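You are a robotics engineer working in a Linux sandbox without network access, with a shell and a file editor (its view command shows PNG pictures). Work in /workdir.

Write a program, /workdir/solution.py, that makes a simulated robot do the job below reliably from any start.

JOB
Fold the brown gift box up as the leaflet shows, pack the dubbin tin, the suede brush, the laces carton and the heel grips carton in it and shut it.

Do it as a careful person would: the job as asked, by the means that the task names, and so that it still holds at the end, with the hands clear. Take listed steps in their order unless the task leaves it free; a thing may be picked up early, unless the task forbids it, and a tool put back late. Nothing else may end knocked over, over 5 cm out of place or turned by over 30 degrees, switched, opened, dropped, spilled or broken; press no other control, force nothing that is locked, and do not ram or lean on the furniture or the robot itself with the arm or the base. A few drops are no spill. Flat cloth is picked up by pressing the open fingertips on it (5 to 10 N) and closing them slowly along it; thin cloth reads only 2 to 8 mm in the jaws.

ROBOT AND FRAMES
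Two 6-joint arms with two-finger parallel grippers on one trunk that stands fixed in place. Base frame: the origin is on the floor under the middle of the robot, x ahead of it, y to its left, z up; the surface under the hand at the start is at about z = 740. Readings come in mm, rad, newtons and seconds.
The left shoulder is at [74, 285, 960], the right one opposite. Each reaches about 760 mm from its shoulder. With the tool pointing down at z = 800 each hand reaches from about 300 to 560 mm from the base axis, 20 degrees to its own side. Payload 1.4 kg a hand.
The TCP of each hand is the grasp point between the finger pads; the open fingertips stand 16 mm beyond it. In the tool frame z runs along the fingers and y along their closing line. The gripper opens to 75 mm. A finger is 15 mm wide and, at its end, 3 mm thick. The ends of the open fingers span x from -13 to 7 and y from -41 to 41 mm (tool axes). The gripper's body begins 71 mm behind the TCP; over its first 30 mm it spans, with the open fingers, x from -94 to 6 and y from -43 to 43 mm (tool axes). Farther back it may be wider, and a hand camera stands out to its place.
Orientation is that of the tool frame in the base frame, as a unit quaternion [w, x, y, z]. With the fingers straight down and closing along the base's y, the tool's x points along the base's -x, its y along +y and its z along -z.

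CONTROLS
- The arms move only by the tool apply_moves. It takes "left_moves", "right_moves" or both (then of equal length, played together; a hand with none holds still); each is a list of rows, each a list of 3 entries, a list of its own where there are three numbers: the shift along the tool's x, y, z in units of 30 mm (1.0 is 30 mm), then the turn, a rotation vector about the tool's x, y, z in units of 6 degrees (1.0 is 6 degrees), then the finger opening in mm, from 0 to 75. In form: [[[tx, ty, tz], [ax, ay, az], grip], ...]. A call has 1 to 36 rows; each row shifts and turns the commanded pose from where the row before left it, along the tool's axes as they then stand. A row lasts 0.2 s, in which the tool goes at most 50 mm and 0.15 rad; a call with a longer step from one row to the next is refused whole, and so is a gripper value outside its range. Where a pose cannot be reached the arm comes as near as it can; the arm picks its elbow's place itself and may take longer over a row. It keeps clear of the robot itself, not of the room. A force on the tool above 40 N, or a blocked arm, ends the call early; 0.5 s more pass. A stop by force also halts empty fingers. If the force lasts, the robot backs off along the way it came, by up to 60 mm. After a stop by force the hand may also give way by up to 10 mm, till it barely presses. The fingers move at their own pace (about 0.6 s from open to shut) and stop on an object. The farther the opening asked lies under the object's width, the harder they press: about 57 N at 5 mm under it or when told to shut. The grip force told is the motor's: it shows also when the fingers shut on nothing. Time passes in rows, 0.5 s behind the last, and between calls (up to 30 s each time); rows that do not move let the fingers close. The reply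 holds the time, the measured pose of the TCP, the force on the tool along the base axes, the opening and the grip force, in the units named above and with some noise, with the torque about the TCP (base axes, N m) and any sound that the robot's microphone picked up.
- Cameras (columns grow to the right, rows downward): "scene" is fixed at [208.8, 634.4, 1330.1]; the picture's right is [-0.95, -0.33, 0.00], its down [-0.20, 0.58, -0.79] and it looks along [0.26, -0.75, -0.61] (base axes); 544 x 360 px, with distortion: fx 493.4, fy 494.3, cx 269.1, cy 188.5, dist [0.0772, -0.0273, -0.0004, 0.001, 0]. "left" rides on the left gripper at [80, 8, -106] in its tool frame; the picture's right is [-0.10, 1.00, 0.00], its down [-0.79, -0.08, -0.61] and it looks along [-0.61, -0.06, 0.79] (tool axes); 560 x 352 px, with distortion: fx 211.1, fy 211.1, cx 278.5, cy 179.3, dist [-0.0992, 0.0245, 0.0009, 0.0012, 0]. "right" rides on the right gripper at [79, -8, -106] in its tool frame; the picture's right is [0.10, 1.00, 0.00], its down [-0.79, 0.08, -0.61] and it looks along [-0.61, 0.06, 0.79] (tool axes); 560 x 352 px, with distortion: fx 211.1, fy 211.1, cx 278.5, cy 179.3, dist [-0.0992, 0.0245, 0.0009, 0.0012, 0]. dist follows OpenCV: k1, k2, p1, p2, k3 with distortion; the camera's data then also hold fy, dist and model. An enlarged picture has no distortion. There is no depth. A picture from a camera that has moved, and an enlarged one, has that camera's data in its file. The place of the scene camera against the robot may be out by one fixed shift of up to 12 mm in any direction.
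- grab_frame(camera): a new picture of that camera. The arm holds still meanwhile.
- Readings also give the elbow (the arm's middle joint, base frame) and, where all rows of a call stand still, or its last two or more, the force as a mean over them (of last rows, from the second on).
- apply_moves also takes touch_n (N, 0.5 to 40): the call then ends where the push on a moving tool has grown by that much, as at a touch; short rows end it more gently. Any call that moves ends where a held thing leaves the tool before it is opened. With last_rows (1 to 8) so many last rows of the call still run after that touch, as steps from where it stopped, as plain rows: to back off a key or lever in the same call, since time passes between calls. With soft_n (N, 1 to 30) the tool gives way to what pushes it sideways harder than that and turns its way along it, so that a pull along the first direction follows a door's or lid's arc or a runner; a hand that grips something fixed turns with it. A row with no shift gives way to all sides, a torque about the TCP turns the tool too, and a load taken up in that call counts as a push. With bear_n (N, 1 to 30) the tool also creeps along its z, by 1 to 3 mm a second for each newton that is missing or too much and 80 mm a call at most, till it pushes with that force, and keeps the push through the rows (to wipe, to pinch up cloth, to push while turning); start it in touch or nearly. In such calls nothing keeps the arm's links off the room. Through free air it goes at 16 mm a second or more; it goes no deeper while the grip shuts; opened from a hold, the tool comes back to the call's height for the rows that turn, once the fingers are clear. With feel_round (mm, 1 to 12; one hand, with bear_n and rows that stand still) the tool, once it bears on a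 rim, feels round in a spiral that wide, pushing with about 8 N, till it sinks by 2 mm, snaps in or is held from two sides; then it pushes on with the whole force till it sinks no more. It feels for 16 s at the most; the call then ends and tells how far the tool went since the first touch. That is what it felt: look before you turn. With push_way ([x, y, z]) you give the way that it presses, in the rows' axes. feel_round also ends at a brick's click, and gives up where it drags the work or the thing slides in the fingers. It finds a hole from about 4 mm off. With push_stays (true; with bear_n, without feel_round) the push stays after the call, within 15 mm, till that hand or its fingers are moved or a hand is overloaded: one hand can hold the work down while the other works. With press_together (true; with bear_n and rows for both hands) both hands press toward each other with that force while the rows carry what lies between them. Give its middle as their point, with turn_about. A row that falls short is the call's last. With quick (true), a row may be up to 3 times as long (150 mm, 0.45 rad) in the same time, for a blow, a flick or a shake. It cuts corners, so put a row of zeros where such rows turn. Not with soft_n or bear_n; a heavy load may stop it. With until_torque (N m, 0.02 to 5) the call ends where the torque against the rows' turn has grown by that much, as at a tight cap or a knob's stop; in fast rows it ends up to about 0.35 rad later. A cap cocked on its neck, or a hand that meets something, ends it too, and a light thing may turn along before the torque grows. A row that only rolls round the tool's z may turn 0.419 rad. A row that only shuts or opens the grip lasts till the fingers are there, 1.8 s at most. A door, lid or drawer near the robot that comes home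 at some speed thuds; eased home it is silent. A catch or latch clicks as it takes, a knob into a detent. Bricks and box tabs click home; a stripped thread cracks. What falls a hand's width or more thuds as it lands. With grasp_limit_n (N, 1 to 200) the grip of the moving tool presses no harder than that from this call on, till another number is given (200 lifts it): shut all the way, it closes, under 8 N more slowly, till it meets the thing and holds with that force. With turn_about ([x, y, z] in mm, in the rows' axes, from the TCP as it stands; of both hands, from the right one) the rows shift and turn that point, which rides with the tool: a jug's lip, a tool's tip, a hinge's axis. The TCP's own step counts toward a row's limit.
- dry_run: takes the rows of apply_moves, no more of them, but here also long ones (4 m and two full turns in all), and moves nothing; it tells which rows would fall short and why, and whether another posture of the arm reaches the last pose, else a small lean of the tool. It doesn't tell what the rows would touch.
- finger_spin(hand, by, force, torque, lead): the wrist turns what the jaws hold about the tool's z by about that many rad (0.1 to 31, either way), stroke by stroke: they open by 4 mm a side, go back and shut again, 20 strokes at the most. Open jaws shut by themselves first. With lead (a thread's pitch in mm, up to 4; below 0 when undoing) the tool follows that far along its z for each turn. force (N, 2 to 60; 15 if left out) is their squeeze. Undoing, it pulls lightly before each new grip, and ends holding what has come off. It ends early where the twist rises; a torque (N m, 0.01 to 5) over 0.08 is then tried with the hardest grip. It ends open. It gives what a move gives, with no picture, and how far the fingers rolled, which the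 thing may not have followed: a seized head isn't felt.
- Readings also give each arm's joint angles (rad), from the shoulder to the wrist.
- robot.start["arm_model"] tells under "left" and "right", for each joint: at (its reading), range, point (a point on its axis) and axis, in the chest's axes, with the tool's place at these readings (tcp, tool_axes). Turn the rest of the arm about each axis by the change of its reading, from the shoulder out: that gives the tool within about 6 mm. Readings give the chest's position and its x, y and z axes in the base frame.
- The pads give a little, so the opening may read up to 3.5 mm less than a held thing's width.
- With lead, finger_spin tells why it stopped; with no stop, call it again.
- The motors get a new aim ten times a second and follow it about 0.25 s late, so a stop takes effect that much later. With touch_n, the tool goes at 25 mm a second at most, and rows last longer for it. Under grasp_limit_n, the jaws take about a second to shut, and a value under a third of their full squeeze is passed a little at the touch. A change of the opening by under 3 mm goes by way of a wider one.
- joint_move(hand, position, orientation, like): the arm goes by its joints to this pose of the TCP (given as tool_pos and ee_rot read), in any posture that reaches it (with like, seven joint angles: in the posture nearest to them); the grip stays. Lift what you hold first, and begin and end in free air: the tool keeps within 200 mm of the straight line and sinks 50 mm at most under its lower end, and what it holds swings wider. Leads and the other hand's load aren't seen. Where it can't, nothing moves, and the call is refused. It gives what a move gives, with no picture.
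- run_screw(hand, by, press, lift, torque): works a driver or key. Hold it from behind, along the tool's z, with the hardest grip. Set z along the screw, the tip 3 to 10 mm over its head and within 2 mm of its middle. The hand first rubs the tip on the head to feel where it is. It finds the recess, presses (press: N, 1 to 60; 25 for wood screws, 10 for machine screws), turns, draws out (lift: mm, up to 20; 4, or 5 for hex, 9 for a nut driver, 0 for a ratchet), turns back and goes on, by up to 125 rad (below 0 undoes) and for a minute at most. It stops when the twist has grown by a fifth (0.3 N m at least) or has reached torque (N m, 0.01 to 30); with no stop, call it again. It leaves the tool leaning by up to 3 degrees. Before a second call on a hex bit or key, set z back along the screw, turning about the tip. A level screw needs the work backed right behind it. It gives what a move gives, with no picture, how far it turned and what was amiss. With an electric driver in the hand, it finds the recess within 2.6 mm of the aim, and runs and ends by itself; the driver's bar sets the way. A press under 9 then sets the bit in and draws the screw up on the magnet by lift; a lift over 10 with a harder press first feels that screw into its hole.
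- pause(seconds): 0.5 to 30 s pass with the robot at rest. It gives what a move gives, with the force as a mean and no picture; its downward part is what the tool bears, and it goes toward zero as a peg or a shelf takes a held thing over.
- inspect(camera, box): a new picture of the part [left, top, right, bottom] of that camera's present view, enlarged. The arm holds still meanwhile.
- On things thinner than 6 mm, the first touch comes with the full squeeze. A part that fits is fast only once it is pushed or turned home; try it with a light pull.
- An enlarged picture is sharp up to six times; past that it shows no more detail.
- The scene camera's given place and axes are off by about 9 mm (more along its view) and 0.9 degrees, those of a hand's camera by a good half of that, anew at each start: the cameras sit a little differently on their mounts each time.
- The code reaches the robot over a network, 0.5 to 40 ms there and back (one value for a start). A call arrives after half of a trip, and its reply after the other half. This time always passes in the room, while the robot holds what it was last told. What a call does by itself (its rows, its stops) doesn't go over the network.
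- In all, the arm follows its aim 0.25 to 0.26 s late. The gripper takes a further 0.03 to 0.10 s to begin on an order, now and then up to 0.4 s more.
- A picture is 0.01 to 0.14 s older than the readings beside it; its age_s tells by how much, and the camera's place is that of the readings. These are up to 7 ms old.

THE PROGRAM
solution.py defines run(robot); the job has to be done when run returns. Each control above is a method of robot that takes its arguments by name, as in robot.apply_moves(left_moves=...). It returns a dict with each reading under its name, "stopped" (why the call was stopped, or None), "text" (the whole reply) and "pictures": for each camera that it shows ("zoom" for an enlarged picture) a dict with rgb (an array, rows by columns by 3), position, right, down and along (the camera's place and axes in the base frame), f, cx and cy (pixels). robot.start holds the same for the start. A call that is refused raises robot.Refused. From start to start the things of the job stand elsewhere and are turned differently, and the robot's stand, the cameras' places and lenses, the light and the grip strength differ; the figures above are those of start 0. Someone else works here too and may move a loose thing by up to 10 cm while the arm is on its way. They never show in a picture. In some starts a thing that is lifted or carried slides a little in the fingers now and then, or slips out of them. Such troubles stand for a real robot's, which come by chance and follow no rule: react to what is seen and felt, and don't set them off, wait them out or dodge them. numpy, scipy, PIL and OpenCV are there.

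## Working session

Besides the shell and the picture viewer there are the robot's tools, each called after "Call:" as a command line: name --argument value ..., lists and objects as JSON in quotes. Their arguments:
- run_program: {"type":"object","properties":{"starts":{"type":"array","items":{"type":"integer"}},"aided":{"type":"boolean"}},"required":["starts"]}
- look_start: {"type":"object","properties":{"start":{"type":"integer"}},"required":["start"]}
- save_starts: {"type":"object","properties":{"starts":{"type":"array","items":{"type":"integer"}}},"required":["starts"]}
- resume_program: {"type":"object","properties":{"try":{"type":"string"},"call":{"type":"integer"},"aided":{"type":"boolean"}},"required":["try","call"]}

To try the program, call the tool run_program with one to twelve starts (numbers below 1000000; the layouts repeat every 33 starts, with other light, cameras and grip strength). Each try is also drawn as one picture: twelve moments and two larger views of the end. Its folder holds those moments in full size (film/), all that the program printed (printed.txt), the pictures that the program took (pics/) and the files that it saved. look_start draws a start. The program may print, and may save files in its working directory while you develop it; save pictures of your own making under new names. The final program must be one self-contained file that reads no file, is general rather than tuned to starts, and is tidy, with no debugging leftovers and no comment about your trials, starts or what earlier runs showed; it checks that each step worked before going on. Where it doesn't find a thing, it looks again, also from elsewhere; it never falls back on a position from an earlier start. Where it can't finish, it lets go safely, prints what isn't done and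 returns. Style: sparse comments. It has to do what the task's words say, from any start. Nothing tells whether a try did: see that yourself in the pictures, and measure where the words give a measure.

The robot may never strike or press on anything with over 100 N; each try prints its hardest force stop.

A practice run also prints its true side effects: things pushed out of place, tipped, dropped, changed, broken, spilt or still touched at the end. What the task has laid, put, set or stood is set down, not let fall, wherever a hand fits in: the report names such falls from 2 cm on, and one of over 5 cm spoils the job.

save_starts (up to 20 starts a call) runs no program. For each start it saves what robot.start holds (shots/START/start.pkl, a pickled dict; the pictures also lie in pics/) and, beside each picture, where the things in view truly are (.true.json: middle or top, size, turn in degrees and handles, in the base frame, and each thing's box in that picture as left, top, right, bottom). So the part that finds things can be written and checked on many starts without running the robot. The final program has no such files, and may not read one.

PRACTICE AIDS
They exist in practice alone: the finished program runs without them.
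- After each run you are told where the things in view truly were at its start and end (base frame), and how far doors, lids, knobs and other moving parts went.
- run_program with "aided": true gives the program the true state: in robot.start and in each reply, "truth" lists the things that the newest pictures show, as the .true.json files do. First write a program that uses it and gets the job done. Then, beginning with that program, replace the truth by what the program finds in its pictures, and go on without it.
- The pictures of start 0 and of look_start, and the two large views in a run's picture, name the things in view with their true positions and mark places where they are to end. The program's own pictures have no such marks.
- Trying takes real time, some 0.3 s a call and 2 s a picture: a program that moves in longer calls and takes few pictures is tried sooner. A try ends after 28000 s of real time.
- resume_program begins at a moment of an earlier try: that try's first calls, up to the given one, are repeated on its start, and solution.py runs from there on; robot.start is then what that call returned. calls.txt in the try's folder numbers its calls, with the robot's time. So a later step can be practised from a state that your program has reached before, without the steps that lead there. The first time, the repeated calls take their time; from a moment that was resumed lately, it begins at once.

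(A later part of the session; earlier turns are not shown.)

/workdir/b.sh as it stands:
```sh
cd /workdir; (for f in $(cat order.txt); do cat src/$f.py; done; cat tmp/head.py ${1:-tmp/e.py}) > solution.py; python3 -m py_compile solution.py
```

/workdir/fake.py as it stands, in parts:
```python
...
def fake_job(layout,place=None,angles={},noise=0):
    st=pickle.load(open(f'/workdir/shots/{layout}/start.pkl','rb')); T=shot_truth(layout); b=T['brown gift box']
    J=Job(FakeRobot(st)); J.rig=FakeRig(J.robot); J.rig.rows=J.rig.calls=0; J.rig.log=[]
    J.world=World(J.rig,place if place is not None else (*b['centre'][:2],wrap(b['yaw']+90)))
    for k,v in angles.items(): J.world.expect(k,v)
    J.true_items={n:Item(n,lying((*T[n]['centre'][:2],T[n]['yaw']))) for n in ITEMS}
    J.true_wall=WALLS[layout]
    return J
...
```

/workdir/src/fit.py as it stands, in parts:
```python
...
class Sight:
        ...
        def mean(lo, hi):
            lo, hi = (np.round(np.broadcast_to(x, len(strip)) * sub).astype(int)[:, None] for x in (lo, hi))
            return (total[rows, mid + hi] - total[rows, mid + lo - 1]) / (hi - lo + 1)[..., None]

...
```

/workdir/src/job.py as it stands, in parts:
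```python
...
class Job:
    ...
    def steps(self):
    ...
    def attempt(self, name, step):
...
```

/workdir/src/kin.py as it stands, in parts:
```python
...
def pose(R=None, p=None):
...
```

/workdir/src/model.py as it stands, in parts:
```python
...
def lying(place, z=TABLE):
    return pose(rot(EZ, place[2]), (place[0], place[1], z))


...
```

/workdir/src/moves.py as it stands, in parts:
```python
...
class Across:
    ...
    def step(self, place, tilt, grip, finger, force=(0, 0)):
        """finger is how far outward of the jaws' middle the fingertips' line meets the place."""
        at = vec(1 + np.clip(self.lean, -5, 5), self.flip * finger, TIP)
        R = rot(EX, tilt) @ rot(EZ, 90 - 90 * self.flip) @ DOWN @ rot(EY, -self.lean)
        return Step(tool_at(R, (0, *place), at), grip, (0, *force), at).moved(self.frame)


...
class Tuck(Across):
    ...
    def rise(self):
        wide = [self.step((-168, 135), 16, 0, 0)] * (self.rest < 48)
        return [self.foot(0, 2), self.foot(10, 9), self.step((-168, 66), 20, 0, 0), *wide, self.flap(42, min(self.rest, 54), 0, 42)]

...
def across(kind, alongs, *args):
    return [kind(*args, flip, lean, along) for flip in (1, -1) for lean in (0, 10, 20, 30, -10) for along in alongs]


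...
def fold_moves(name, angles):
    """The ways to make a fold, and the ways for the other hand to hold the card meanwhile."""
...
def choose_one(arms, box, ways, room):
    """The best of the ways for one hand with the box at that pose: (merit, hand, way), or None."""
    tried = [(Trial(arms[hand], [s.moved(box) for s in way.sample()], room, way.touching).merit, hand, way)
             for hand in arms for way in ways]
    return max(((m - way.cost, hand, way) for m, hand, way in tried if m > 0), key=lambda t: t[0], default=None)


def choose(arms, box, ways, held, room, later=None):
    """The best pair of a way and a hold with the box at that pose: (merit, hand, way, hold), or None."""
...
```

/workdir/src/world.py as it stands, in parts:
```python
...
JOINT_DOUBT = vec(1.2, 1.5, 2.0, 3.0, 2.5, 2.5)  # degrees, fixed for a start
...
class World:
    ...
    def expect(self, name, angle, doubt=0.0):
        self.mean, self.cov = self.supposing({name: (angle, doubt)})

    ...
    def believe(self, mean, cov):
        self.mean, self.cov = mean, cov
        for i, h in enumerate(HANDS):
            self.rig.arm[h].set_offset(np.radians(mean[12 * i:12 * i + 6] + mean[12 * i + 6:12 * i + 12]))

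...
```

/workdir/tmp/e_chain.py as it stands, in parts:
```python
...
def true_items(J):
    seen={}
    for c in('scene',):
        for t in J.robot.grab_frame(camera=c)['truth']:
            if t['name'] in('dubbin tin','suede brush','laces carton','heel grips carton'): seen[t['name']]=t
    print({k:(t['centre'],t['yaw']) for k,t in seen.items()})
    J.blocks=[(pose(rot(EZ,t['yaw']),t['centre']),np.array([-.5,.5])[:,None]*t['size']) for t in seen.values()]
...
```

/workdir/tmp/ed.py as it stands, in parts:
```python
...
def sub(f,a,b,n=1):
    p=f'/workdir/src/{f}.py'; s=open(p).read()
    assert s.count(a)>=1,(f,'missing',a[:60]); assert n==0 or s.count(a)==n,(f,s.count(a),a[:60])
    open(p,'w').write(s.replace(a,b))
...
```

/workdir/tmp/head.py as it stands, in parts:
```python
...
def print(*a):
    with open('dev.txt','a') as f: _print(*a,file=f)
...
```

```bash
cd /workdir; cat > tmp/p92.py <<'E'
from ed import *
sub("moves","""        wide = [self.step((-168, 135), 16, 0, 0)] * (self.rest < 48)
""","""        wide = [self.step((-168, 135), 16, 0, 0)] if self.rest < 48 else []
""")
E
./py tmp/p92.py; sh b.sh tmp/e_r2.py; cat src/plan.py | head -90; sed -n 28,75p src/moves.py; sed -n '/^class Back/,/^class Shut/p' src/moves.py;  sed -n '/^def fold_moves/,/^def [a-eg-z]/p' src/moves.py; tail -5 tmp/fake/5.txt; head -40 tmp/fake/15.txt | tail -12
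cat > tmp/f3.py <<'E'
import sys; sys.argv=['x']
exec(open('tmp/f2.py').read().split("def one")[0])
seed=int(os.environ['S']); stop=os.environ['N']
s=seed%33; rng=np.random.default_rng(seed); J=fake_job(s); W=J.world; out=io.StringIO()
off=np.r_[JOINT_DOUBT*rng.normal(size=6),np.zeros(6),JOINT_DOUBT*rng.normal(size=6),np.zeros(6)]
W.mean[:24]=off; W.mean[24:27]+=rng.normal(size=3)*(3,3,1); W.believe(W.mean,W.cov); J.true_wall+=rng.normal()*8
for it in J.true_items.values(): it.T=pose(p=(*rng.normal(size=2)*4,0))@it.T
with contextlib.redirect_stdout(out):
    for n,f in J.steps():
        if stop in n: break
        J.attempt(n,f)
        if J.placed: W.mean[24:27]+=rng.normal(size=3)*(3,3,0.7)
        if 'back wall' in n: W.expect('back',rng.uniform(46,55)); W.expect('lid',rng.uniform(0,5))
print('off',off[:6].round(1),off[12:18].round(1),'place',W.place,'work',J.work,'low',J.low,J.high,{n:i.T[:2,3].round() for n,i in J.items.items()})
for d in [(0,0,0),(20,0,0),(-15,0,0),(0,22,0),(0,-22,0),(0,0,8),(0,0,-8)]:
    box=lying(W.place+d)
    if 'shut' in stop:
        room=J.room(box,folds={"back": 90, "lid": 90, "flap": 90})
        print(d,[(choose_one({h:J.rig.arm[h]},box,across(k,(0,)),room) or [None])[0] for h,k in(("right", Shut), ("left", Tuck))])
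    else:
        ways,held=fold_moves('back',W.angles)
        print(d,(choose(J.rig.arm,box,ways,held,J.room(box),J.room(box,{"back": 92, "lid": 14})) or [None])[:2],(choose_one(J.rig.arm,box,ways,J.room(box)) or [None])[:2])
E
(S=5 N=shut timeout 100 ./py tmp/f3.py > tmp/f3a.out 2>&1 &); (S=15 N="back wall" timeout 100 ./py tmp/f3.py > tmp/f3b.out 2>&1 &)
```

```text
# ---------------------------------------------------------------- room to move

# Balls (x, y, z, radius) on a finger, on the tool, on the wrist and on the forearm.
FINGER = np.array([(x, thick / 2, z, thick / 2) for z, thick, slant, count in (
    (14.5, 3, -4, 2), (5, 5, -13, 2), (-5, 7, -21, 3), (-16, 10, -28, 3), (-27, 14, -35, 3), (-39, 19, -45, 4), (-54, 24, -60, 4))
                   for x in np.linspace(slant + thick / 2, 6 - thick / 2, count)])
ON_TOOL = np.array([(x, y, -82, 13) for x in (-84, -57, -30, -4) for y in (-38, 0, 38)]
                   + [(-44, 0, z, 32) for z in (-115, -140, -166)]
                   + [(10, 0, -120, 10), (35, 0, -120, 10), (60, 0, -120, 10), (88, 0, -116, 22)], float)
ON_WRIST = np.array([(45, 0, -74, 33), (75, 0, -74, 33), (0, 0, -37, 36), (0, 0, 0, 44)], float)
ON_FOREARM = np.array([(245 * t, 0, 60 * t, 38) for t in (0, 0.2, 0.4, 0.6, 0.8)], float)
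RADII = np.r_[FINGER[:, 3], FINGER[:, 3], ON_TOOL[:, 3], ON_WRIST[:, 3], ON_FOREARM[:, 3]]
ON_FINGER = np.arange(len(RADII)) < 2 * len(FINGER)
ON_CAMERA = np.r_[np.zeros(2 * len(FINGER)), ON_TOOL[:, 0] > 0, np.zeros(len(ON_WRIST) + len(ON_FOREARM))] > 0
BOUNDS = np.array([(*o.min(0), 0, *o.max(0), CARD) for o in OUTLINES]).reshape(-1, 2, 3)


def hull(hand, q, grip):
    frames = arm_frames(hand, q)
    finger = FINGER[:, :3] + (0, grip / 2, 0)
    return np.r_[move_pts(frames[-1], np.r_[finger, finger * (1, -1, 1), ON_TOOL[:, :3]]),
                 move_pts(frames[3], ON_WRIST[:, :3]), move_pts(frames[2], ON_FOREARM[:, :3])]


def hull_at(hand, step):
    return hull(hand, joints_for(hand, step.T)[0], step.grip)


def apart(A, B):
    """The least gap between any of the hulls A and the hull B."""
    return (cdist(np.reshape(A, (-1, 3)), B).reshape(-1, len(RADII), len(RADII)) - RADII[:, None] - RADII).min()


def from_trunk(P):
    return np.where(P[:, 2] < 1000, P[:, 0] - RADII - np.where(ON_CAMERA, 158, 169), 99).min()


class Room:
    """What stands in the way of an arm: card, blocks (pose, corners), the table and the trunk."""

    def __init__(self, box, angles, blocks):
        card = list(zip(box @ all_panel_poses(angles), BOUNDS))
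        self.frames = np.array([inv(T) for T, _ in card + blocks])
        self.bounds = np.array([b for _, b in card + blocks], float)
        self.lying = [k for k, (T, b) in enumerate(card) if move_pts(T, b)[:, 2].max() < TABLE + 6]

    def distances(self, P):
        local = P @ self.frames[:, :3, :3].transpose(0, 2, 1) + self.frames[:, None, :3, 3]
        out = np.maximum(self.bounds[:, None, 0] - local, local - self.bounds[:, None, 1])
        return np.linalg.norm(np.maximum(out, 0), axis=2) + np.minimum(out.max(2), 0)

    def clearance(self, P, touching=None):
        """With touching, a list of panels, the fingers may touch these and whatever lies on the table."""
        d = self.distances(P) - RADII
        level = P[:, 2] - TABLE - RADII
        if touching is not None:
            d[np.ix_(self.lying + [NAMES.index(n) for n in touching], ON_FINGER)], level[ON_FINGER] = 99, 99
        return min(d.min(), level.min(), from_trunk(P))


class Trial:
    """Steps tried out on the model: merit is above 0 if the arm can do them, and grows with the room to spare."""

    def __init__(self, arm, steps, room, touching, least=3):
        hand, joints = arm.hand, []
        self.merit = 10.0
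        for step in steps:
            self.merit = min(self.merit, math.degrees(arm.room(step.T)) - 2)
            if self.merit <= 0:
                return
        for step in steps:
            q = joints_for(hand, step.T)[0]
            turns, lead = strain(hand, q, step)
            aim = q + turns
            joints.append((q, aim, step.grip))
            self.merit = min(self.merit, math.degrees(np.minimum(aim - arm.offset - LOW, HIGH - aim + arm.offset).min()) - 1,
                             2 * (23 - math.degrees(abs(turns).max())), (150 - lead) / 4)
            if self.merit <= 0:
                return
        self.true = np.array([hull(hand, q, grip) for q, _, grip in joints])
        self.aimed = np.array([hull(hand, aim - arm.offset, grip) for _, aim, grip in joints])
        self.merit = min(self.merit, *(room.clearance(P, touching) - least for P in self.true), *map(from_trunk, self.aimed),
                         apart(self.true, RESTING[OTHER[hand]]) - 20)

    def beside(self, other):
        """The same for these steps while the other arm stands at its first."""
        return min(apart(self.true, other.true[0]) - 12, apart(self.aimed, other.aimed[0]) - 24,
                   apart(self.aimed, other.true[0]) - 4)

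def crease_frame(name, angles=None):
    """x along the crease, y the way its panel lies when flat, z the way it rises."""
    parent, point, axis, _ = PANELS[name]
    a = vec(*axis, 0)
    return panel_pose(parent, angles or {}) @ pose(np.c_[a, np.cross(EZ, a), EZ], (*point, CARD / 2))


def polar(r, deg, aside=0.0):
    """A place r along a panel folded by deg, and that far off its outer face."""
    a = math.radians(deg)
    return vec(r * math.cos(a) + aside * math.sin(a), r * math.sin(a) - aside * math.cos(a))


def tool_at(R, point, at):
    return pose(R, np.asarray(point, float) - R @ at)


def holds(points, force, tilts=(15, 35)):
    """Ways to press the card down with the shut fingertips."""
    out = []
    for point, azimuth, tilt, roll in product(points, range(0, 360, 45), tilts, range(0, 360, 90)):
        R = rot(EZ, azimuth) @ rot(EY, -tilt) @ rot(EZ, roll) @ DOWN
        at = vec(1, 0, TIP) - (5, 2.5, 0) * np.sign(R[2].round(3))
        out.append(Step(tool_at(R, (*point, CARD), at), 0, force, at))
    return out


class Across:
    """A hand set to a crease, closing across it. Places and forces are (y, z) in the crease's frame."""

    def __init__(self, name, flip, lean, along):
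        self.frame, self.flip, self.lean, self.along = crease_frame(name) @ pose(p=along * EX), flip, lean, along
        self.touching = {"front": FRONT, "rim": FRONT}.get(name, [name, *(n for n in FOLDS if PANELS[n][0] == name)])
        self.name, self.key, self.cost = name, (name, flip, lean), 0.1 * abs(lean) + 0.02 * abs(along)

    def step(self, place, tilt, grip, finger, force=(0, 0)):
        """finger is how far outward of the jaws' middle the fingertips' line meets the place."""
        at = vec(1 + np.clip(self.lean, -5, 5), self.flip * finger, TIP)
        R = rot(EX, tilt) @ rot(EZ, 90 - 90 * self.flip) @ DOWN @ rot(EY, -self.lean)
        return Step(tool_at(R, (0, *place), at), grip, (0, *force), at).moved(self.frame)


class Lever(Across):
    """One fingertip stands on the card behind a crease; the other pad carries the panel's edge round as the hand tilts."""

    def __init__(self, name, length, tilt, *way):
        super().__init__(name, *way)
class Back(Across):
    """Raising the lid and the back wall: from flat by a fingertip low on the flap's outer face, then from underneath."""

    def __init__(self, angles, *way):
        super().__init__("back", *way)
        self.touching, self.last = ["back", "lid", "flap"], 102 + np.clip(0.9 * angles["lid"], 0, 9)
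        self.end = polar(43, angles["back"]) + polar(125, angles["back"] + angles["lid"])
        self.flat = self.end[1] < 25
        self.rest = heading(self.end) * (self.end[1] > 12)

    def at(self, r, deg, inward=0.0, onward=0.0):
        return self.step(polar(r, deg, -4), min(0.2 * deg - 42, -25), 60, 30, polar(-inward, deg, -onward))

    def above(self, z):
        return self.step(polar(203, self.rest, -4) + (0, z), -42, 60, 30)

    def sweep(self):
        if self.flat:
            return [self.at(190, self.rest - 0.5), self.at(172, self.rest - 0.3, 5),
                    *[self.at(172, deg, 4.5, 2.2) for deg in np.arange(40, self.rest, -3)[::-1]]]
        under = max(self.rest - 12, 0)
        return [self.at(200, under), self.at(158, under), *[self.at(156, deg, 0.5, 1.8) for deg in np.arange(self.last, under, -4)[::-1]]]

    def back(self):
        if self.flat:
            return [self.at(170, 30, 3, 1), self.at(170, 18, 1), self.at(200, 15), self.at(203, 25)]
        return [self.at(154, self.last - 10, 0, 1), *[self.at(r, deg) for r, deg in ((154, 80), (156, 65), (162, 48), (200, 44), (205, 55))]]

    def sample(self):
        return [self.above(30), *self.sweep()[1::5], self.at(156, 60, 1, 2), self.at(156, self.last + 5 * self.flat, 1, 2), self.back()[-1]]


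def on_lid(deg, s, aside=CARD / 2, back=90):
    """A place on the lid when that is open by deg, in the frame of the back wall's crease."""
    return polar(43, back) + polar(s, 180 - deg, aside)


class Shut(Across):
def fold_moves(name, angles):
    """The ways to make a fold, and the ways for the other hand to hold the card meanwhile."""
    rest = angles[name]
    kind, s = name if isinstance(name, tuple) else (name, 0)
    if kind == "back":
        return across(Back, (0, -40, 40), angles), holds(product((-12, 3), (-40, 0, 40)), (3, 0, -20), (22, 32))
    if kind == "front":
        return across(Front, (0, -18, 18), angles), holds(product((15, 45), (-50, 0, 50)), (-4, 0, -24))
    ways = [Ear(name, rest * (rest > 10), *way) for way in product((1, -1), (-15, 0, 15, 30), (0, 25, 45), (140, 130, 120) if rest < 60 else (140,))]
    far = (-130, -90) if kind == "back ear" else (110, 200)
    return ways, holds([*product((-35, 35), (-50 * s, 0)), *product(far, (-60, 0, 60))], (0, 0, -12))


def choose_one(arms, box, ways, room):
Could not shut the lid: no way to reach the lid.
TROUBLE 0 Trouble('no way to reach the lid') ['shut839']
Could not shut the lid: no way to reach the lid.
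TROUBLE 0 Trouble('no way to reach the lid') ['shut839']
Could not shut the lid: no way to reach the lid.
Could not fold the back wall up: no way to reach the back.
TROUBLE 0 Trouble('no way to reach the back') ['fold_back615', 'take_places389', 'within_reach369']
Could not fold the back wall up: no way to reach the back.
TROUBLE 0 Trouble('no way to reach the back') ['fold_back615', 'take_places389', 'within_reach369']
Could not fold the back wall up: no way to reach the back.
TROUBLE 0 Trouble('no way to reach the back') ['fold_back615', 'take_places389', 'within_reach369']
Could not fold the back wall up: no way to reach the back.
TROUBLE 0 Trouble('no way to reach the back') ['fold_back615', 'take_places389', 'within_reach369']
Could not fold the back wall up: no way to reach the back.
TROUBLE 0 Trouble('no way to reach the back') ['fold_back615', 'take_places389', 'within_reach369']
Could not fold the back wall up: no way to reach the back.
TROUBLE 0 Trouble('no way to reach the back') ['fold_back615', 'take_places389', 'within_reach369']
```

Call:
resume_program --try "087_start229" --call 681 --aided true

```text
start 229: the program ran to its end; ended at 1585 s after 104 calls; force stops 0; side effects: none; picture: runs/091_start229/film.png
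truly, at the start (base frame, mm): brown gift box middle [424.0, -169.0, 741.0], turned -121.0 degrees; dubbin tin middle [429.0, 171.0, 751.0], turned -45.0 degrees; brown gift box inside top [425.0, -170.0, 743.0], turned -121.0 degrees; suede brush middle [436.0, 85.0, 753.0], turned 176.0 degrees; laces carton middle [327.0, -486.0, 749.0], turned -23.0 degrees; heel grips carton middle [435.0, -456.0, 749.0], turned 135.0 degrees; brown gift box right side middle [361.0, -275.0, 741.0], turned to 0.0 degrees (shut 90.0, open 0.0); brown gift box right back ear middle [437.0, -320.0, 741.0], turned to 0.0 degrees (shut 90.0, open 0.0); brown gift box inner wall middle [305.0, -99.0, 741.0], turned to 0.0 degrees (shut 90.0, open 0.0); brown gift box left front ear middle [408.0, -17.0, 741.0], turned to -0.0 degrees (shut 90.0, open 0.0); brown gift box wall top middle [326.0, -111.0, 741.0], turned to -0.0 degrees (shut 90.0, open 0.0); brown gift box right front ear middle [283.0, -229.0, 741.0], turned to -0.0 degrees (shut 90.0, open 0.0); brown gift box right lid wing middle [518.0, -356.0, 741.0], turned to 0.0 degrees (shut 90.0, open 0.0); brown gift box front wall middle [347.0, -124.0, 741.0], turned to -0.0 degrees (shut 90.0, open 0.0); brown gift box back wall middle [501.0, -215.0, 741.0], turned to -0.0 degrees (shut 90.0, open 0.0); brown gift box lid middle [573.0, -258.0, 741.0], turned to -0.0 degrees (shut 90.0, open 0.0)
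truly, at the end (base frame, mm): brown gift box middle [428.0, 9.0, 741.0], turned 168.0 degrees; skate wheel middle [342.0, 357.0, 776.0], turned 0.0 degrees; skate wheel middle [342.0, 277.0, 776.0], turned 0.0 degrees; yellow cone cushion middle [423.0, 317.0, 754.0], turned -90.0 degrees; blue barrel cushion middle [423.0, 372.0, 754.0], turned -90.0 degrees; thumb nut middle [423.0, 262.0, 756.0], turned -90.0 degrees; parts board middle [463.0, 317.0, 759.0], turned -90.0 degrees; cushion washer middle [488.0, 317.0, 760.0], turned -90.0 degrees; cushion washer middle [488.0, 372.0, 760.0], turned -90.0 degrees; toe stop middle [485.0, 262.0, 769.0], turned -90.0 degrees; brown gift box right front ear middle [368.0, 87.0, 763.0], turned to 89.5 degrees (shut 90.0, open 0.0); red skate truck middle [564.0, 317.0, 771.0], turned -90.0 degrees; brown gift box wall top middle [441.0, 72.0, 785.0], turned to 89.5 degrees (shut 90.0, open 0.0); brown gift box right back ear middle [339.0, -38.0, 763.0], turned to 89.3 degrees (shut 90.0, open 0.0); brown gift box right side middle [329.0, 30.0, 763.0], turned to 89.1 degrees (shut 90.0, open 0.0); brown gift box right lid wing middle [332.0, 25.0, 772.0], turned to 87.8 degrees (shut 90.0, open 0.0)
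truly, parts that move: brown gift box right side turns from 90 (shut) to 0 (open) degrees: 0 at the start, 0 to 89.1 on the way, 89.1 at the end; brown gift box right back ear turns from 90 (shut) to 0 (open) degrees: 0 at the start, 0 to 90.1 on the way, 89.3 at the end; brown gift box inner wall turns from 90 (shut) to 0 (open) degrees: 0 at the start, 0 to 0 on the way, 0 at the end; brown gift box left front ear turns from 90 (shut) to 0 (open) degrees: -0 at the start, -0 to -0 on the way, -0 at the end; brown gift box wall top turns from 90 (shut) to 0 (open) degrees: -0 at the start, -0 to 89.7 on the way, 89.5 at the end; brown gift box right front ear turns from 90 (shut) to 0 (open) degrees: -0 at the start, -0 to 89.5 on the way, 89.5 at the end; brown gift box right lid wing turns from 90 (shut) to 0 (open) degrees: 0 at the start, 0 to 88.3 on the way, 87.8 at the end; brown gift box front wall turns from 90 (shut) to 0 (open) degrees: -0 at the start, -0 to 89.3 on the way, 89.3 at the end
```

```bash
cd /workdir; cut -c1-230 runs/091*/dev.txt | tail -n +10; cat tmp/f3a.out tmp/f3b.out
```

```text
25 look left ok q=0.42 n=186 d[-3, -3]+0 box[423, -32, 741]y256t0 wt=90 fw=89 Rfe=90 Rs=89 Ls=89 flap=32 lid=52 Rbe=86 bw=52 Lbe=86
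32 look right ok q=0.42 n=75 d[0, 1]+1 box[423, -32, 741]y256t0 fw=89 wt=90 lid=52 flap=32 Ls=89 bw=52 Rw=88 Lw=88 Rs=89 Rbe=86
35 claw at [31.6  3.3 65. ] err [ 2.5  3.3 -4. ] F [ 4.4 -5.1  1.4] w 63.1 0.7 box[424, -29, 741]y256t0 fw=89 wt=90 lid=67 bw=83 Lbe=89 Rbe=89 flap=32 Lw=88 Rw=88 Ls=89
   outcomes [(0.34, 86), (0.45, 54), (0.47, 54)]
38 look left ok q=0.47 n=54 d[-2, -2]+1 !bw~88 !lid~61 box[424, -29, 741]y256t0 lid=67 bw=83 flap=32 Lbe=89 Rbe=89 Lw=88 Rw=88 Ls=89 wt=90 Rs=89
   measure flap 32 -> 36 8.0 4.8
45 landed at [-57.2  -3.1  92.2] err [ 6.4 -3.1 -4.7] F [-1.2 -0.6  4.7] w 0.0 38.7 box[424, -29, 741]y256t0 flap=43 bw=84 lid=73 wt=90 fw=89 Lbe=89 Rbe=89 Rw=88 Lw=88 Ls=89
47 bent at [ 4.  -9.7 81.5] err [52.9 -9.7  5.5] F [-7.5 -4.7  5.9] w 0.0 38.8 box[427, -3, 741]y258t0 lid=64 bw=81 flap=43 Rbe=89 Rw=88 Lbe=89 wt=90 Lw=88 fw=89 Rs=89
49 lowered at [ 8.  -7.2 76.5] err [62.  -7.2 27. ] F [-6.9 -0.5 10. ] w 0.0 38.3 box[427, -3, 741]y258t0 lid=65 bw=81 flap=43 Rbe=89 Lbe=89 Lw=88 Rw=88 wt=90 fw=89 Ls=89
51 off at [-80.5  -6.3  79.8] err [ 6.1 -6.3 -2. ] F [ 1.2 -1.3 -3.5] w 0.0 38.3 box[426, -4, 741]y258t0 bw=91 wt=90 flap=30 fw=89 lid=86 Rbe=90 Lbe=90 Rw=88 Lw=88 Rs=89
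TROUBLE 56 the lid has sprung open
61 box[428, -5, 741]y257t0 wt=90 fw=89 Ls=89 flap=38 Rs=89 Lw=88 lid=50 Lbe=86
shut [(10.0, -1, 0), (9.0, -1, 10)]
   outcomes [(0.39, 98), (0.41, 102), (0.34, 171), (0.33, 84), (0.43, 174), (0.37, 171), (0.45, 174), (0.41, 176), (0.35, 168), (0.39, 178)]
65 look left ok q=0.45 n=174 d[-4, -4]+1 box[428, -5, 741]y257t0 wt=90 fw=89 Ls=89 Rs=89 lid=50 flap=38 bw=50 Lbe=86 Rbe=86 Lw=88
72 look right ok q=0.49 n=71 d[-2, 1]+1 box[428, -5, 741]y257t0 fw=89 wt=90 lid=50 flap=38 Ls=89 bw=50 Rw=88 Lw=88 Rs=89 Rbe=86
75 claw at [32.9  2.7 64.5] err [ 3.8  2.7 -4.5] F [ 5.6 -4.3  3.5] w 63.1 0.0 box[428, -2, 741]y258t0 fw=89 wt=90 lid=68 bw=83 Lbe=89 Rbe=89 flap=38 Lw=88 Rw=88 Ls=89
   outcomes [(0.22, 68), (0.41, 52), (0.43, 53)]
78 look left ok q=0.43 n=53 d[-3, -2]-0 !bw~89 !lid~63 box[428, -2, 741]y258t0 bw=83 lid=69 flap=37 Rw=88 Ls=89 Rs=89 wt=90 fw=89
   measure flap 36 -> 36 5.8 5.5
85 landed at [-60.    0.7  90.5] err [ 4.3  0.7 -2.4] F [-1.6  0.9  4.7] w 0.0 38.2 box[428, -2, 741]y258t0 flap=47 bw=84 lid=72 wt=90 fw=89 Rw=88 Rs=89 Ls=89
87 bent at [-43.1   1.1  75. ] err [ 5.8  1.1 -0.9] F [-16.3  -3.6   8.1] w 0.0 38.6 box[428, -2, 743]y257t2 flap=114 bw=85 wt=90 lid=76 fw=89 Rw=88 Rs=89 Ls=89
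89 lowered at [-47.5   2.   54.6] err [6.5 2.  5.2] F [-13.2   0.7   7.4] w 0.0 38.7 box[428, -3, 748]y257t6 wt=90 flap=104 fw=89 bw=86 lid=88 Rw=88 Rs=89 Ls=89
91 off at [-71.5  -3.8  55.3] err [ 15.2  -3.8 -26.5] F [  5.7   0.4 -14.9] w 0.0 38.1 box[426, 12, 749]y258t6 wt=90 flap=104 bw=86 fw=89 lid=89 Rw=88 Rs=89 Ls=89
   print 0.24 0.71 0.19 box[428, 9, 741]y258t0 Rfe=90 wt=90 fw=89 flap=89 Rw=88 Rs=89 lid=90 Rbe=89 bw=87
SHUT
104 box[428, 9, 741]y258t0 Rfe=90 wt=90 Rbe=89 Rs=89 Rw=88
off [-1.  -2.  -0.5  1.3  2.8  0.3] [-0.7 -1.2  1.5  4.9  0.7 -3.1] place [404.7 -65.  -95.5] work [405.  -71.9 -98. ] low [ 180.8 -501.9] [630.  254.1] {}
(0, 0, 0) [None, 9.0]
(20, 0, 0) [None, 9.0]
(-15, 0, 0) [None, 10.0]
(0, 22, 0) [np.float64(5.0668385312261215), 10.0]
(0, -22, 0) [None, np.float64(3.4926468406908313)]
(0, 0, 8) [2.169002313443885, 10.0]
(0, 0, -8) [np.float64(4.062892600958435), 9.0]
off [-1.7 -1.4  0.8 -1.6  1.3  2. ] [-1.7  1.5 -1.2  6.3  1.8 -1.3] place [ 449.     1.4 -100.4] work [433.4  10.  -98. ] low [ 269.4 -426.9] [693.4 329.1] {'laces carton': array([ 374., -317.]), 'heel grips carton': array([ 468., -340.]), 'suede brush': array([316., 266.]), 'dubbin tin': array([414., 243.])}
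(0, 0, 0) [None] (9.2, 'right')
(20, 0, 0) [None] (9.2, 'right')
(-15, 0, 0) [None] (9.2, 'right')
(0, 22, 0) [None] (10.0, 'right')
(0, -22, 0) [None] (np.float64(0.3120795239863243), 'right')
(0, 0, 8) [None] (8.2, 'right')
(0, 0, -8) [None] (10.0, 'right')
```

```bash
cd /workdir; sed -n '/^def choose_one/,/^class /p' src/moves.py | head -50; grep -h " bent at \| landed at " runs/08[234]*/dev.txt | cut -c1-150 | head -50; grep -n '"flap"' src/model.py
```

```text
def choose_one(arms, box, ways, room):
    """The best of the ways for one hand with the box at that pose: (merit, hand, way), or None."""
    tried = [(Trial(arms[hand], [s.moved(box) for s in way.sample()], room, way.touching).merit, hand, way)
             for hand in arms for way in ways]
    return max(((m - way.cost, hand, way) for m, hand, way in tried if m > 0), key=lambda t: t[0], default=None)


def choose(arms, box, ways, held, room, later=None):
    """The best pair of a way and a hold with the box at that pose: (merit, hand, way, hold), or None."""
    best = None
    for hand in HANDS:
        tried = [(Trial(arms[hand], [s.moved(box) for s in way.sample()], room, way.touching), way) for way in ways]
        tried = sorted((t for t in tried if t[0].merit > 0), key=lambda t: t[1].cost - t[0].merit)[:6]
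        holders = [(Trial(arms[OTHER[hand]], [s.moved(box)], later or room, []), s) for s in held if tried]
        for trial, way in tried:
            for other, hold in holders:
                if other.merit > 0 and (best is None or min(trial.merit, other.merit) - way.cost > best[0]):
                    room_between = trial.beside(other)
                    value = min(trial.merit, other.merit, room_between / 2) - way.cost
                    if room_between > 0 and (best is None or value > best[0]):
                        best = value, hand, way, hold
    return best
849 landed at [-56.2  -0.3  85. ] err [ 3.6 -0.3 -5.3] F [-0.7  1.4  4.2] w 0.0 6.1 box[393, -13, 741]y254t0 flap=57 bw=89 lid=68 wt=90 iw=89 fw=89 Lb
851 bent at [-43.2  -2.7  69.6] err [ 5.7 -2.7 -6.4] F [-17.2  -8.    7.1] w 0.0 5.7 box[393, -13, 742]y254t1 flap=111 bw=85 wt=90 lid=77 iw=89 fw=89 
745 landed at [-56.8   2.   84.2] err [ 4.7  2.  -2.1] F [-1.1 -5.3  4.2] w 0.0 19.1 box[406, -13, 741]y254t0 flap=56 bw=89 lid=69 wt=90 Lbe=89 iw=89 
747 bent at [-37.6   2.8  77.6] err [11.3  2.8  1.6] F [-16.7 -12.9   5.7] w 0.0 19.2 box[406, -15, 742]y254t0 flap=116 bw=84 lid=74 wt=90 iw=89 fw=89
746 landed at [-58.2   2.9  92.9] err [1.6 2.9 1. ] F [0.1 1.  3.6] w 0.0 4.2 box[428, 7, 741]y253t0 flap=57 bw=90 lid=63 wt=90 Lbe=90 iw=89 fw=89 Rbe
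748 bent at [-40.1   2.6  78.9] err [8.8 2.6 3. ] F [-13.7   5.8   9.6] w 0.0 3.6 box[428, 8, 742]y253t1 flap=117 bw=84 lid=73 wt=90 iw=89 fw=89 Lbe=8
721 landed at [-59.4  -1.6  84.6] err [ 0.1 -1.6 -4.8] F [-1.9  0.6  3.8] w 0.0 2.5 box[419, -15, 741]y259t0 flap=58 bw=90 lid=67 wt=90 iw=88 fw=89 Lb
723 bent at [-40.1  -2.   72.5] err [ 8.8 -2.  -3.4] F [-16.6 -11.6   6.5] w 0.0 2.3 box[419, -19, 742]y259t0 flap=113 bw=85 lid=75 wt=90 iw=88 fw=89 
662 landed at [-60.8   0.3  82. ] err [-0.3  0.3 -7.2] F [-1.1  1.3  4.1] w 0.0 16.3 box[418, 57, 741]y258t0 flap=58 bw=89 lid=68 wt=90 iw=89 fw=89 Lb
664 bent at [-46.7   0.3  70.8] err [ 2.2  0.3 -5.2] F [-14.5   0.8   7.4] w 0.0 16.2 box[418, 58, 742]y259t1 flap=56 bw=86 wt=90 lid=82 iw=89 fw=89 L
709 landed at [-57.5   1.3  89.4] err [ 4.2  1.3 -4. ] F [0.1 0.3 3.4] w 0.0 17.0 box[418, 61, 741]y259t0 flap=50 bw=84 lid=70 wt=90 Lbe=89 iw=89 fw=8
711 bent at [-35.5  -1.   77.5] err [13.4 -1.   1.5] F [-14.7  -7.4   8.2] w 0.0 15.8 box[417, 62, 742]y259t0 flap=122 bw=83 lid=70 wt=90 iw=89 fw=89 
774 landed at [-56.   -0.2  87.4] err [ 2.7 -0.2 -5.8] F [-0.5 -0.8  4.6] w 0.0 4.5 box[430, 25, 741]y259t0 flap=58 bw=90 lid=68 wt=91 iw=88 fw=89 Rbe
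776 bent at [-45.8  -1.1  67.6] err [ 3.1 -1.1 -8.4] F [-15.9  -1.3   7.8] w 0.0 3.9 box[430, 25, 741]y259t0 flap=107 wt=91 bw=85 lid=79 iw=88 fw=89 R
727 landed at [-55.1  -0.6  93.6] err [ 2.4 -0.6 -2.4] F [-0.4  1.   5.3] w 0.0 1.7 box[398, -39, 741]y259t0 flap=57 bw=90 lid=64 wt=92 Lbe=90 iw=87 f
729 bent at [-39.3   0.2  76.7] err [9.6 0.2 0.8] F [-19.1 -11.7   6. ] w 0.0 1.1 box[399, -42, 741]y259t0 flap=115 bw=84 lid=74 wt=92 iw=87 fw=89 Lbe
793 landed at [-59.1  -3.   89.4] err [-1.1 -3.  -3.6] F [0.2 1.7 4.8] w 0.0 0.7 box[449, -24, 741]y262t0 flap=61 bw=90 lid=64 wt=93 fw=89 iw=86 Lbe=9
795 bent at [-37.7  -1.6  80.5] err [11.2 -1.6  4.6] F [-18.6 -12.9   6.2] w 0.0 0.5 box[449, -26, 742]y262t0 flap=118 bw=84 lid=71 wt=93 iw=86 fw=89 
1031 landed at [-56.9  -0.8  90.6] err [ 1.2 -0.8 -3.8] F [-0.3  0.9  5.6] w 0.0 27.0 box[410, 15, 741]y259t0 flap=58 bw=89 lid=64 wt=90 fw=89 Lbe=90 
1033 bent at [-39.3  -1.1  72.3] err [ 9.6 -1.1 -3.7] F [-14.4  -3.9   8.3] w 0.0 27.7 box[410, 13, 741]y259t0 flap=114 bw=84 lid=74 wt=90 fw=89 Rbe=8
734 landed at [-57.9  -0.1  81.8] err [ 2.2 -0.1 -4.5] F [-2.1 -0.2  3.8] w 0.0 17.5 box[420, 23, 741]y261t0 flap=60 bw=90 lid=68 wt=90 fw=89 iw=89 Rb
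736 bent at [-37.9   0.4  74.7] err [11.   0.4 -1.2] F [-15.3  -9.8   6.1] w 0.0 17.6 box[420, 23, 742]y261t0 flap=115 bw=84 lid=74 wt=90 iw=89 fw=89 
715 landed at [-60.4  -2.4  94.4] err [-2.1 -2.4 -2.2] F [-0.3  0.4  4.1] w 0.0 16.6 box[400, 25, 741]y261t0 flap=59 bw=90 lid=62 wt=92 Lbe=90 iw=88 f
717 bent at [-40.9  -3.3  75.7] err [ 8.  -3.3 -0.2] F [-15.3  -4.    7.1] w 0.0 16.4 box[399, 22, 741]y261t0 flap=115 bw=84 lid=74 wt=92 iw=88 fw=89 
761 landed at [-55.9   1.8  92. ] err [3.9 1.8 1.2] F [-0.2 -0.5  5.5] w 0.0 20.1 box[390, -33, 741]y262t0 flap=53 bw=90 lid=64 wt=90 Lbe=90 iw=88 fw=
763 bent at [-39.1   0.3  79.4] err [9.8 0.3 3.5] F [-20.  -11.7   6.4] w 0.0 19.8 box[390, -35, 742]y262t0 flap=115 bw=84 lid=74 wt=90 iw=88 fw=89 Rb
806 landed at [-48.2  -2.3  91.9] err [11.8 -2.3  4.6] F [-1.6  0.6  4.9] w 0.0 8.0 box[436, -36, 741]y264t0 flap=55 bw=86 lid=70 wt=92 Lbe=89 iw=87 f
808 bent at [-40.6  -3.5  82.2] err [ 8.3 -3.5  6.2] F [-20.2 -10.1   6.1] w 0.0 8.1 box[436, -36, 745]y264t3 flap=100 bw=85 lid=77 wt=92 iw=87 fw=89 
751 landed at [-53.4   6.4  82.8] err [ 7.1  6.4 -3. ] F [-2.9 -0.8  3.1] w 0.0 14.1 box[401, 27, 741]y260t0 flap=58 bw=87 lid=72 wt=90 iw=89 fw=89 Lb
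753 bent at [-39.9   6.1  74.7] err [ 9.   6.1 -1.3] F [-18.4 -11.5   6.2] w 0.0 14.5 box[401, 26, 743]y260t1 flap=112 bw=85 lid=76 wt=90 iw=89 fw=89 
979 landed at [-59.5  -0.3  84.5] err [-0.5 -0.3 -8.6] F [0.2 0.7 4.3] w 0.0 0.2 box[392, -59, 741]y261t0 flap=54 bw=90 lid=69 wt=90 iw=89 fw=89 Lbe=9
981 bent at [-40.   -1.6  71.6] err [ 9.  -1.6 -4.4] F [-18.   -9.6   5.6] w 0.0 0.0 box[392, -64, 741]y261t0 flap=111 bw=85 wt=90 lid=77 iw=89 fw=89 
757 landed at [-53.3  -1.9  86.3] err [ 5.9 -1.9 -3.3] F [-1.1  0.3  4.1] w 0.0 4.0 box[426, 23, 741]y259t0 flap=61 bw=90 lid=65 wt=90 Lbe=90 iw=89 fw
759 bent at [-39.1  -2.6  73.3] err [ 9.8 -2.6 -2.6] F [-13.9   1.6   9. ] w 0.0 3.8 box[426, 24, 742]y259t0 flap=114 bw=84 lid=75 wt=90 iw=89 fw=89 L
22:    "flap": ("lid", (235.5, 0), (0, -1), mirrored([(269.5, 80.1), (235.5, 90.8)])),
```

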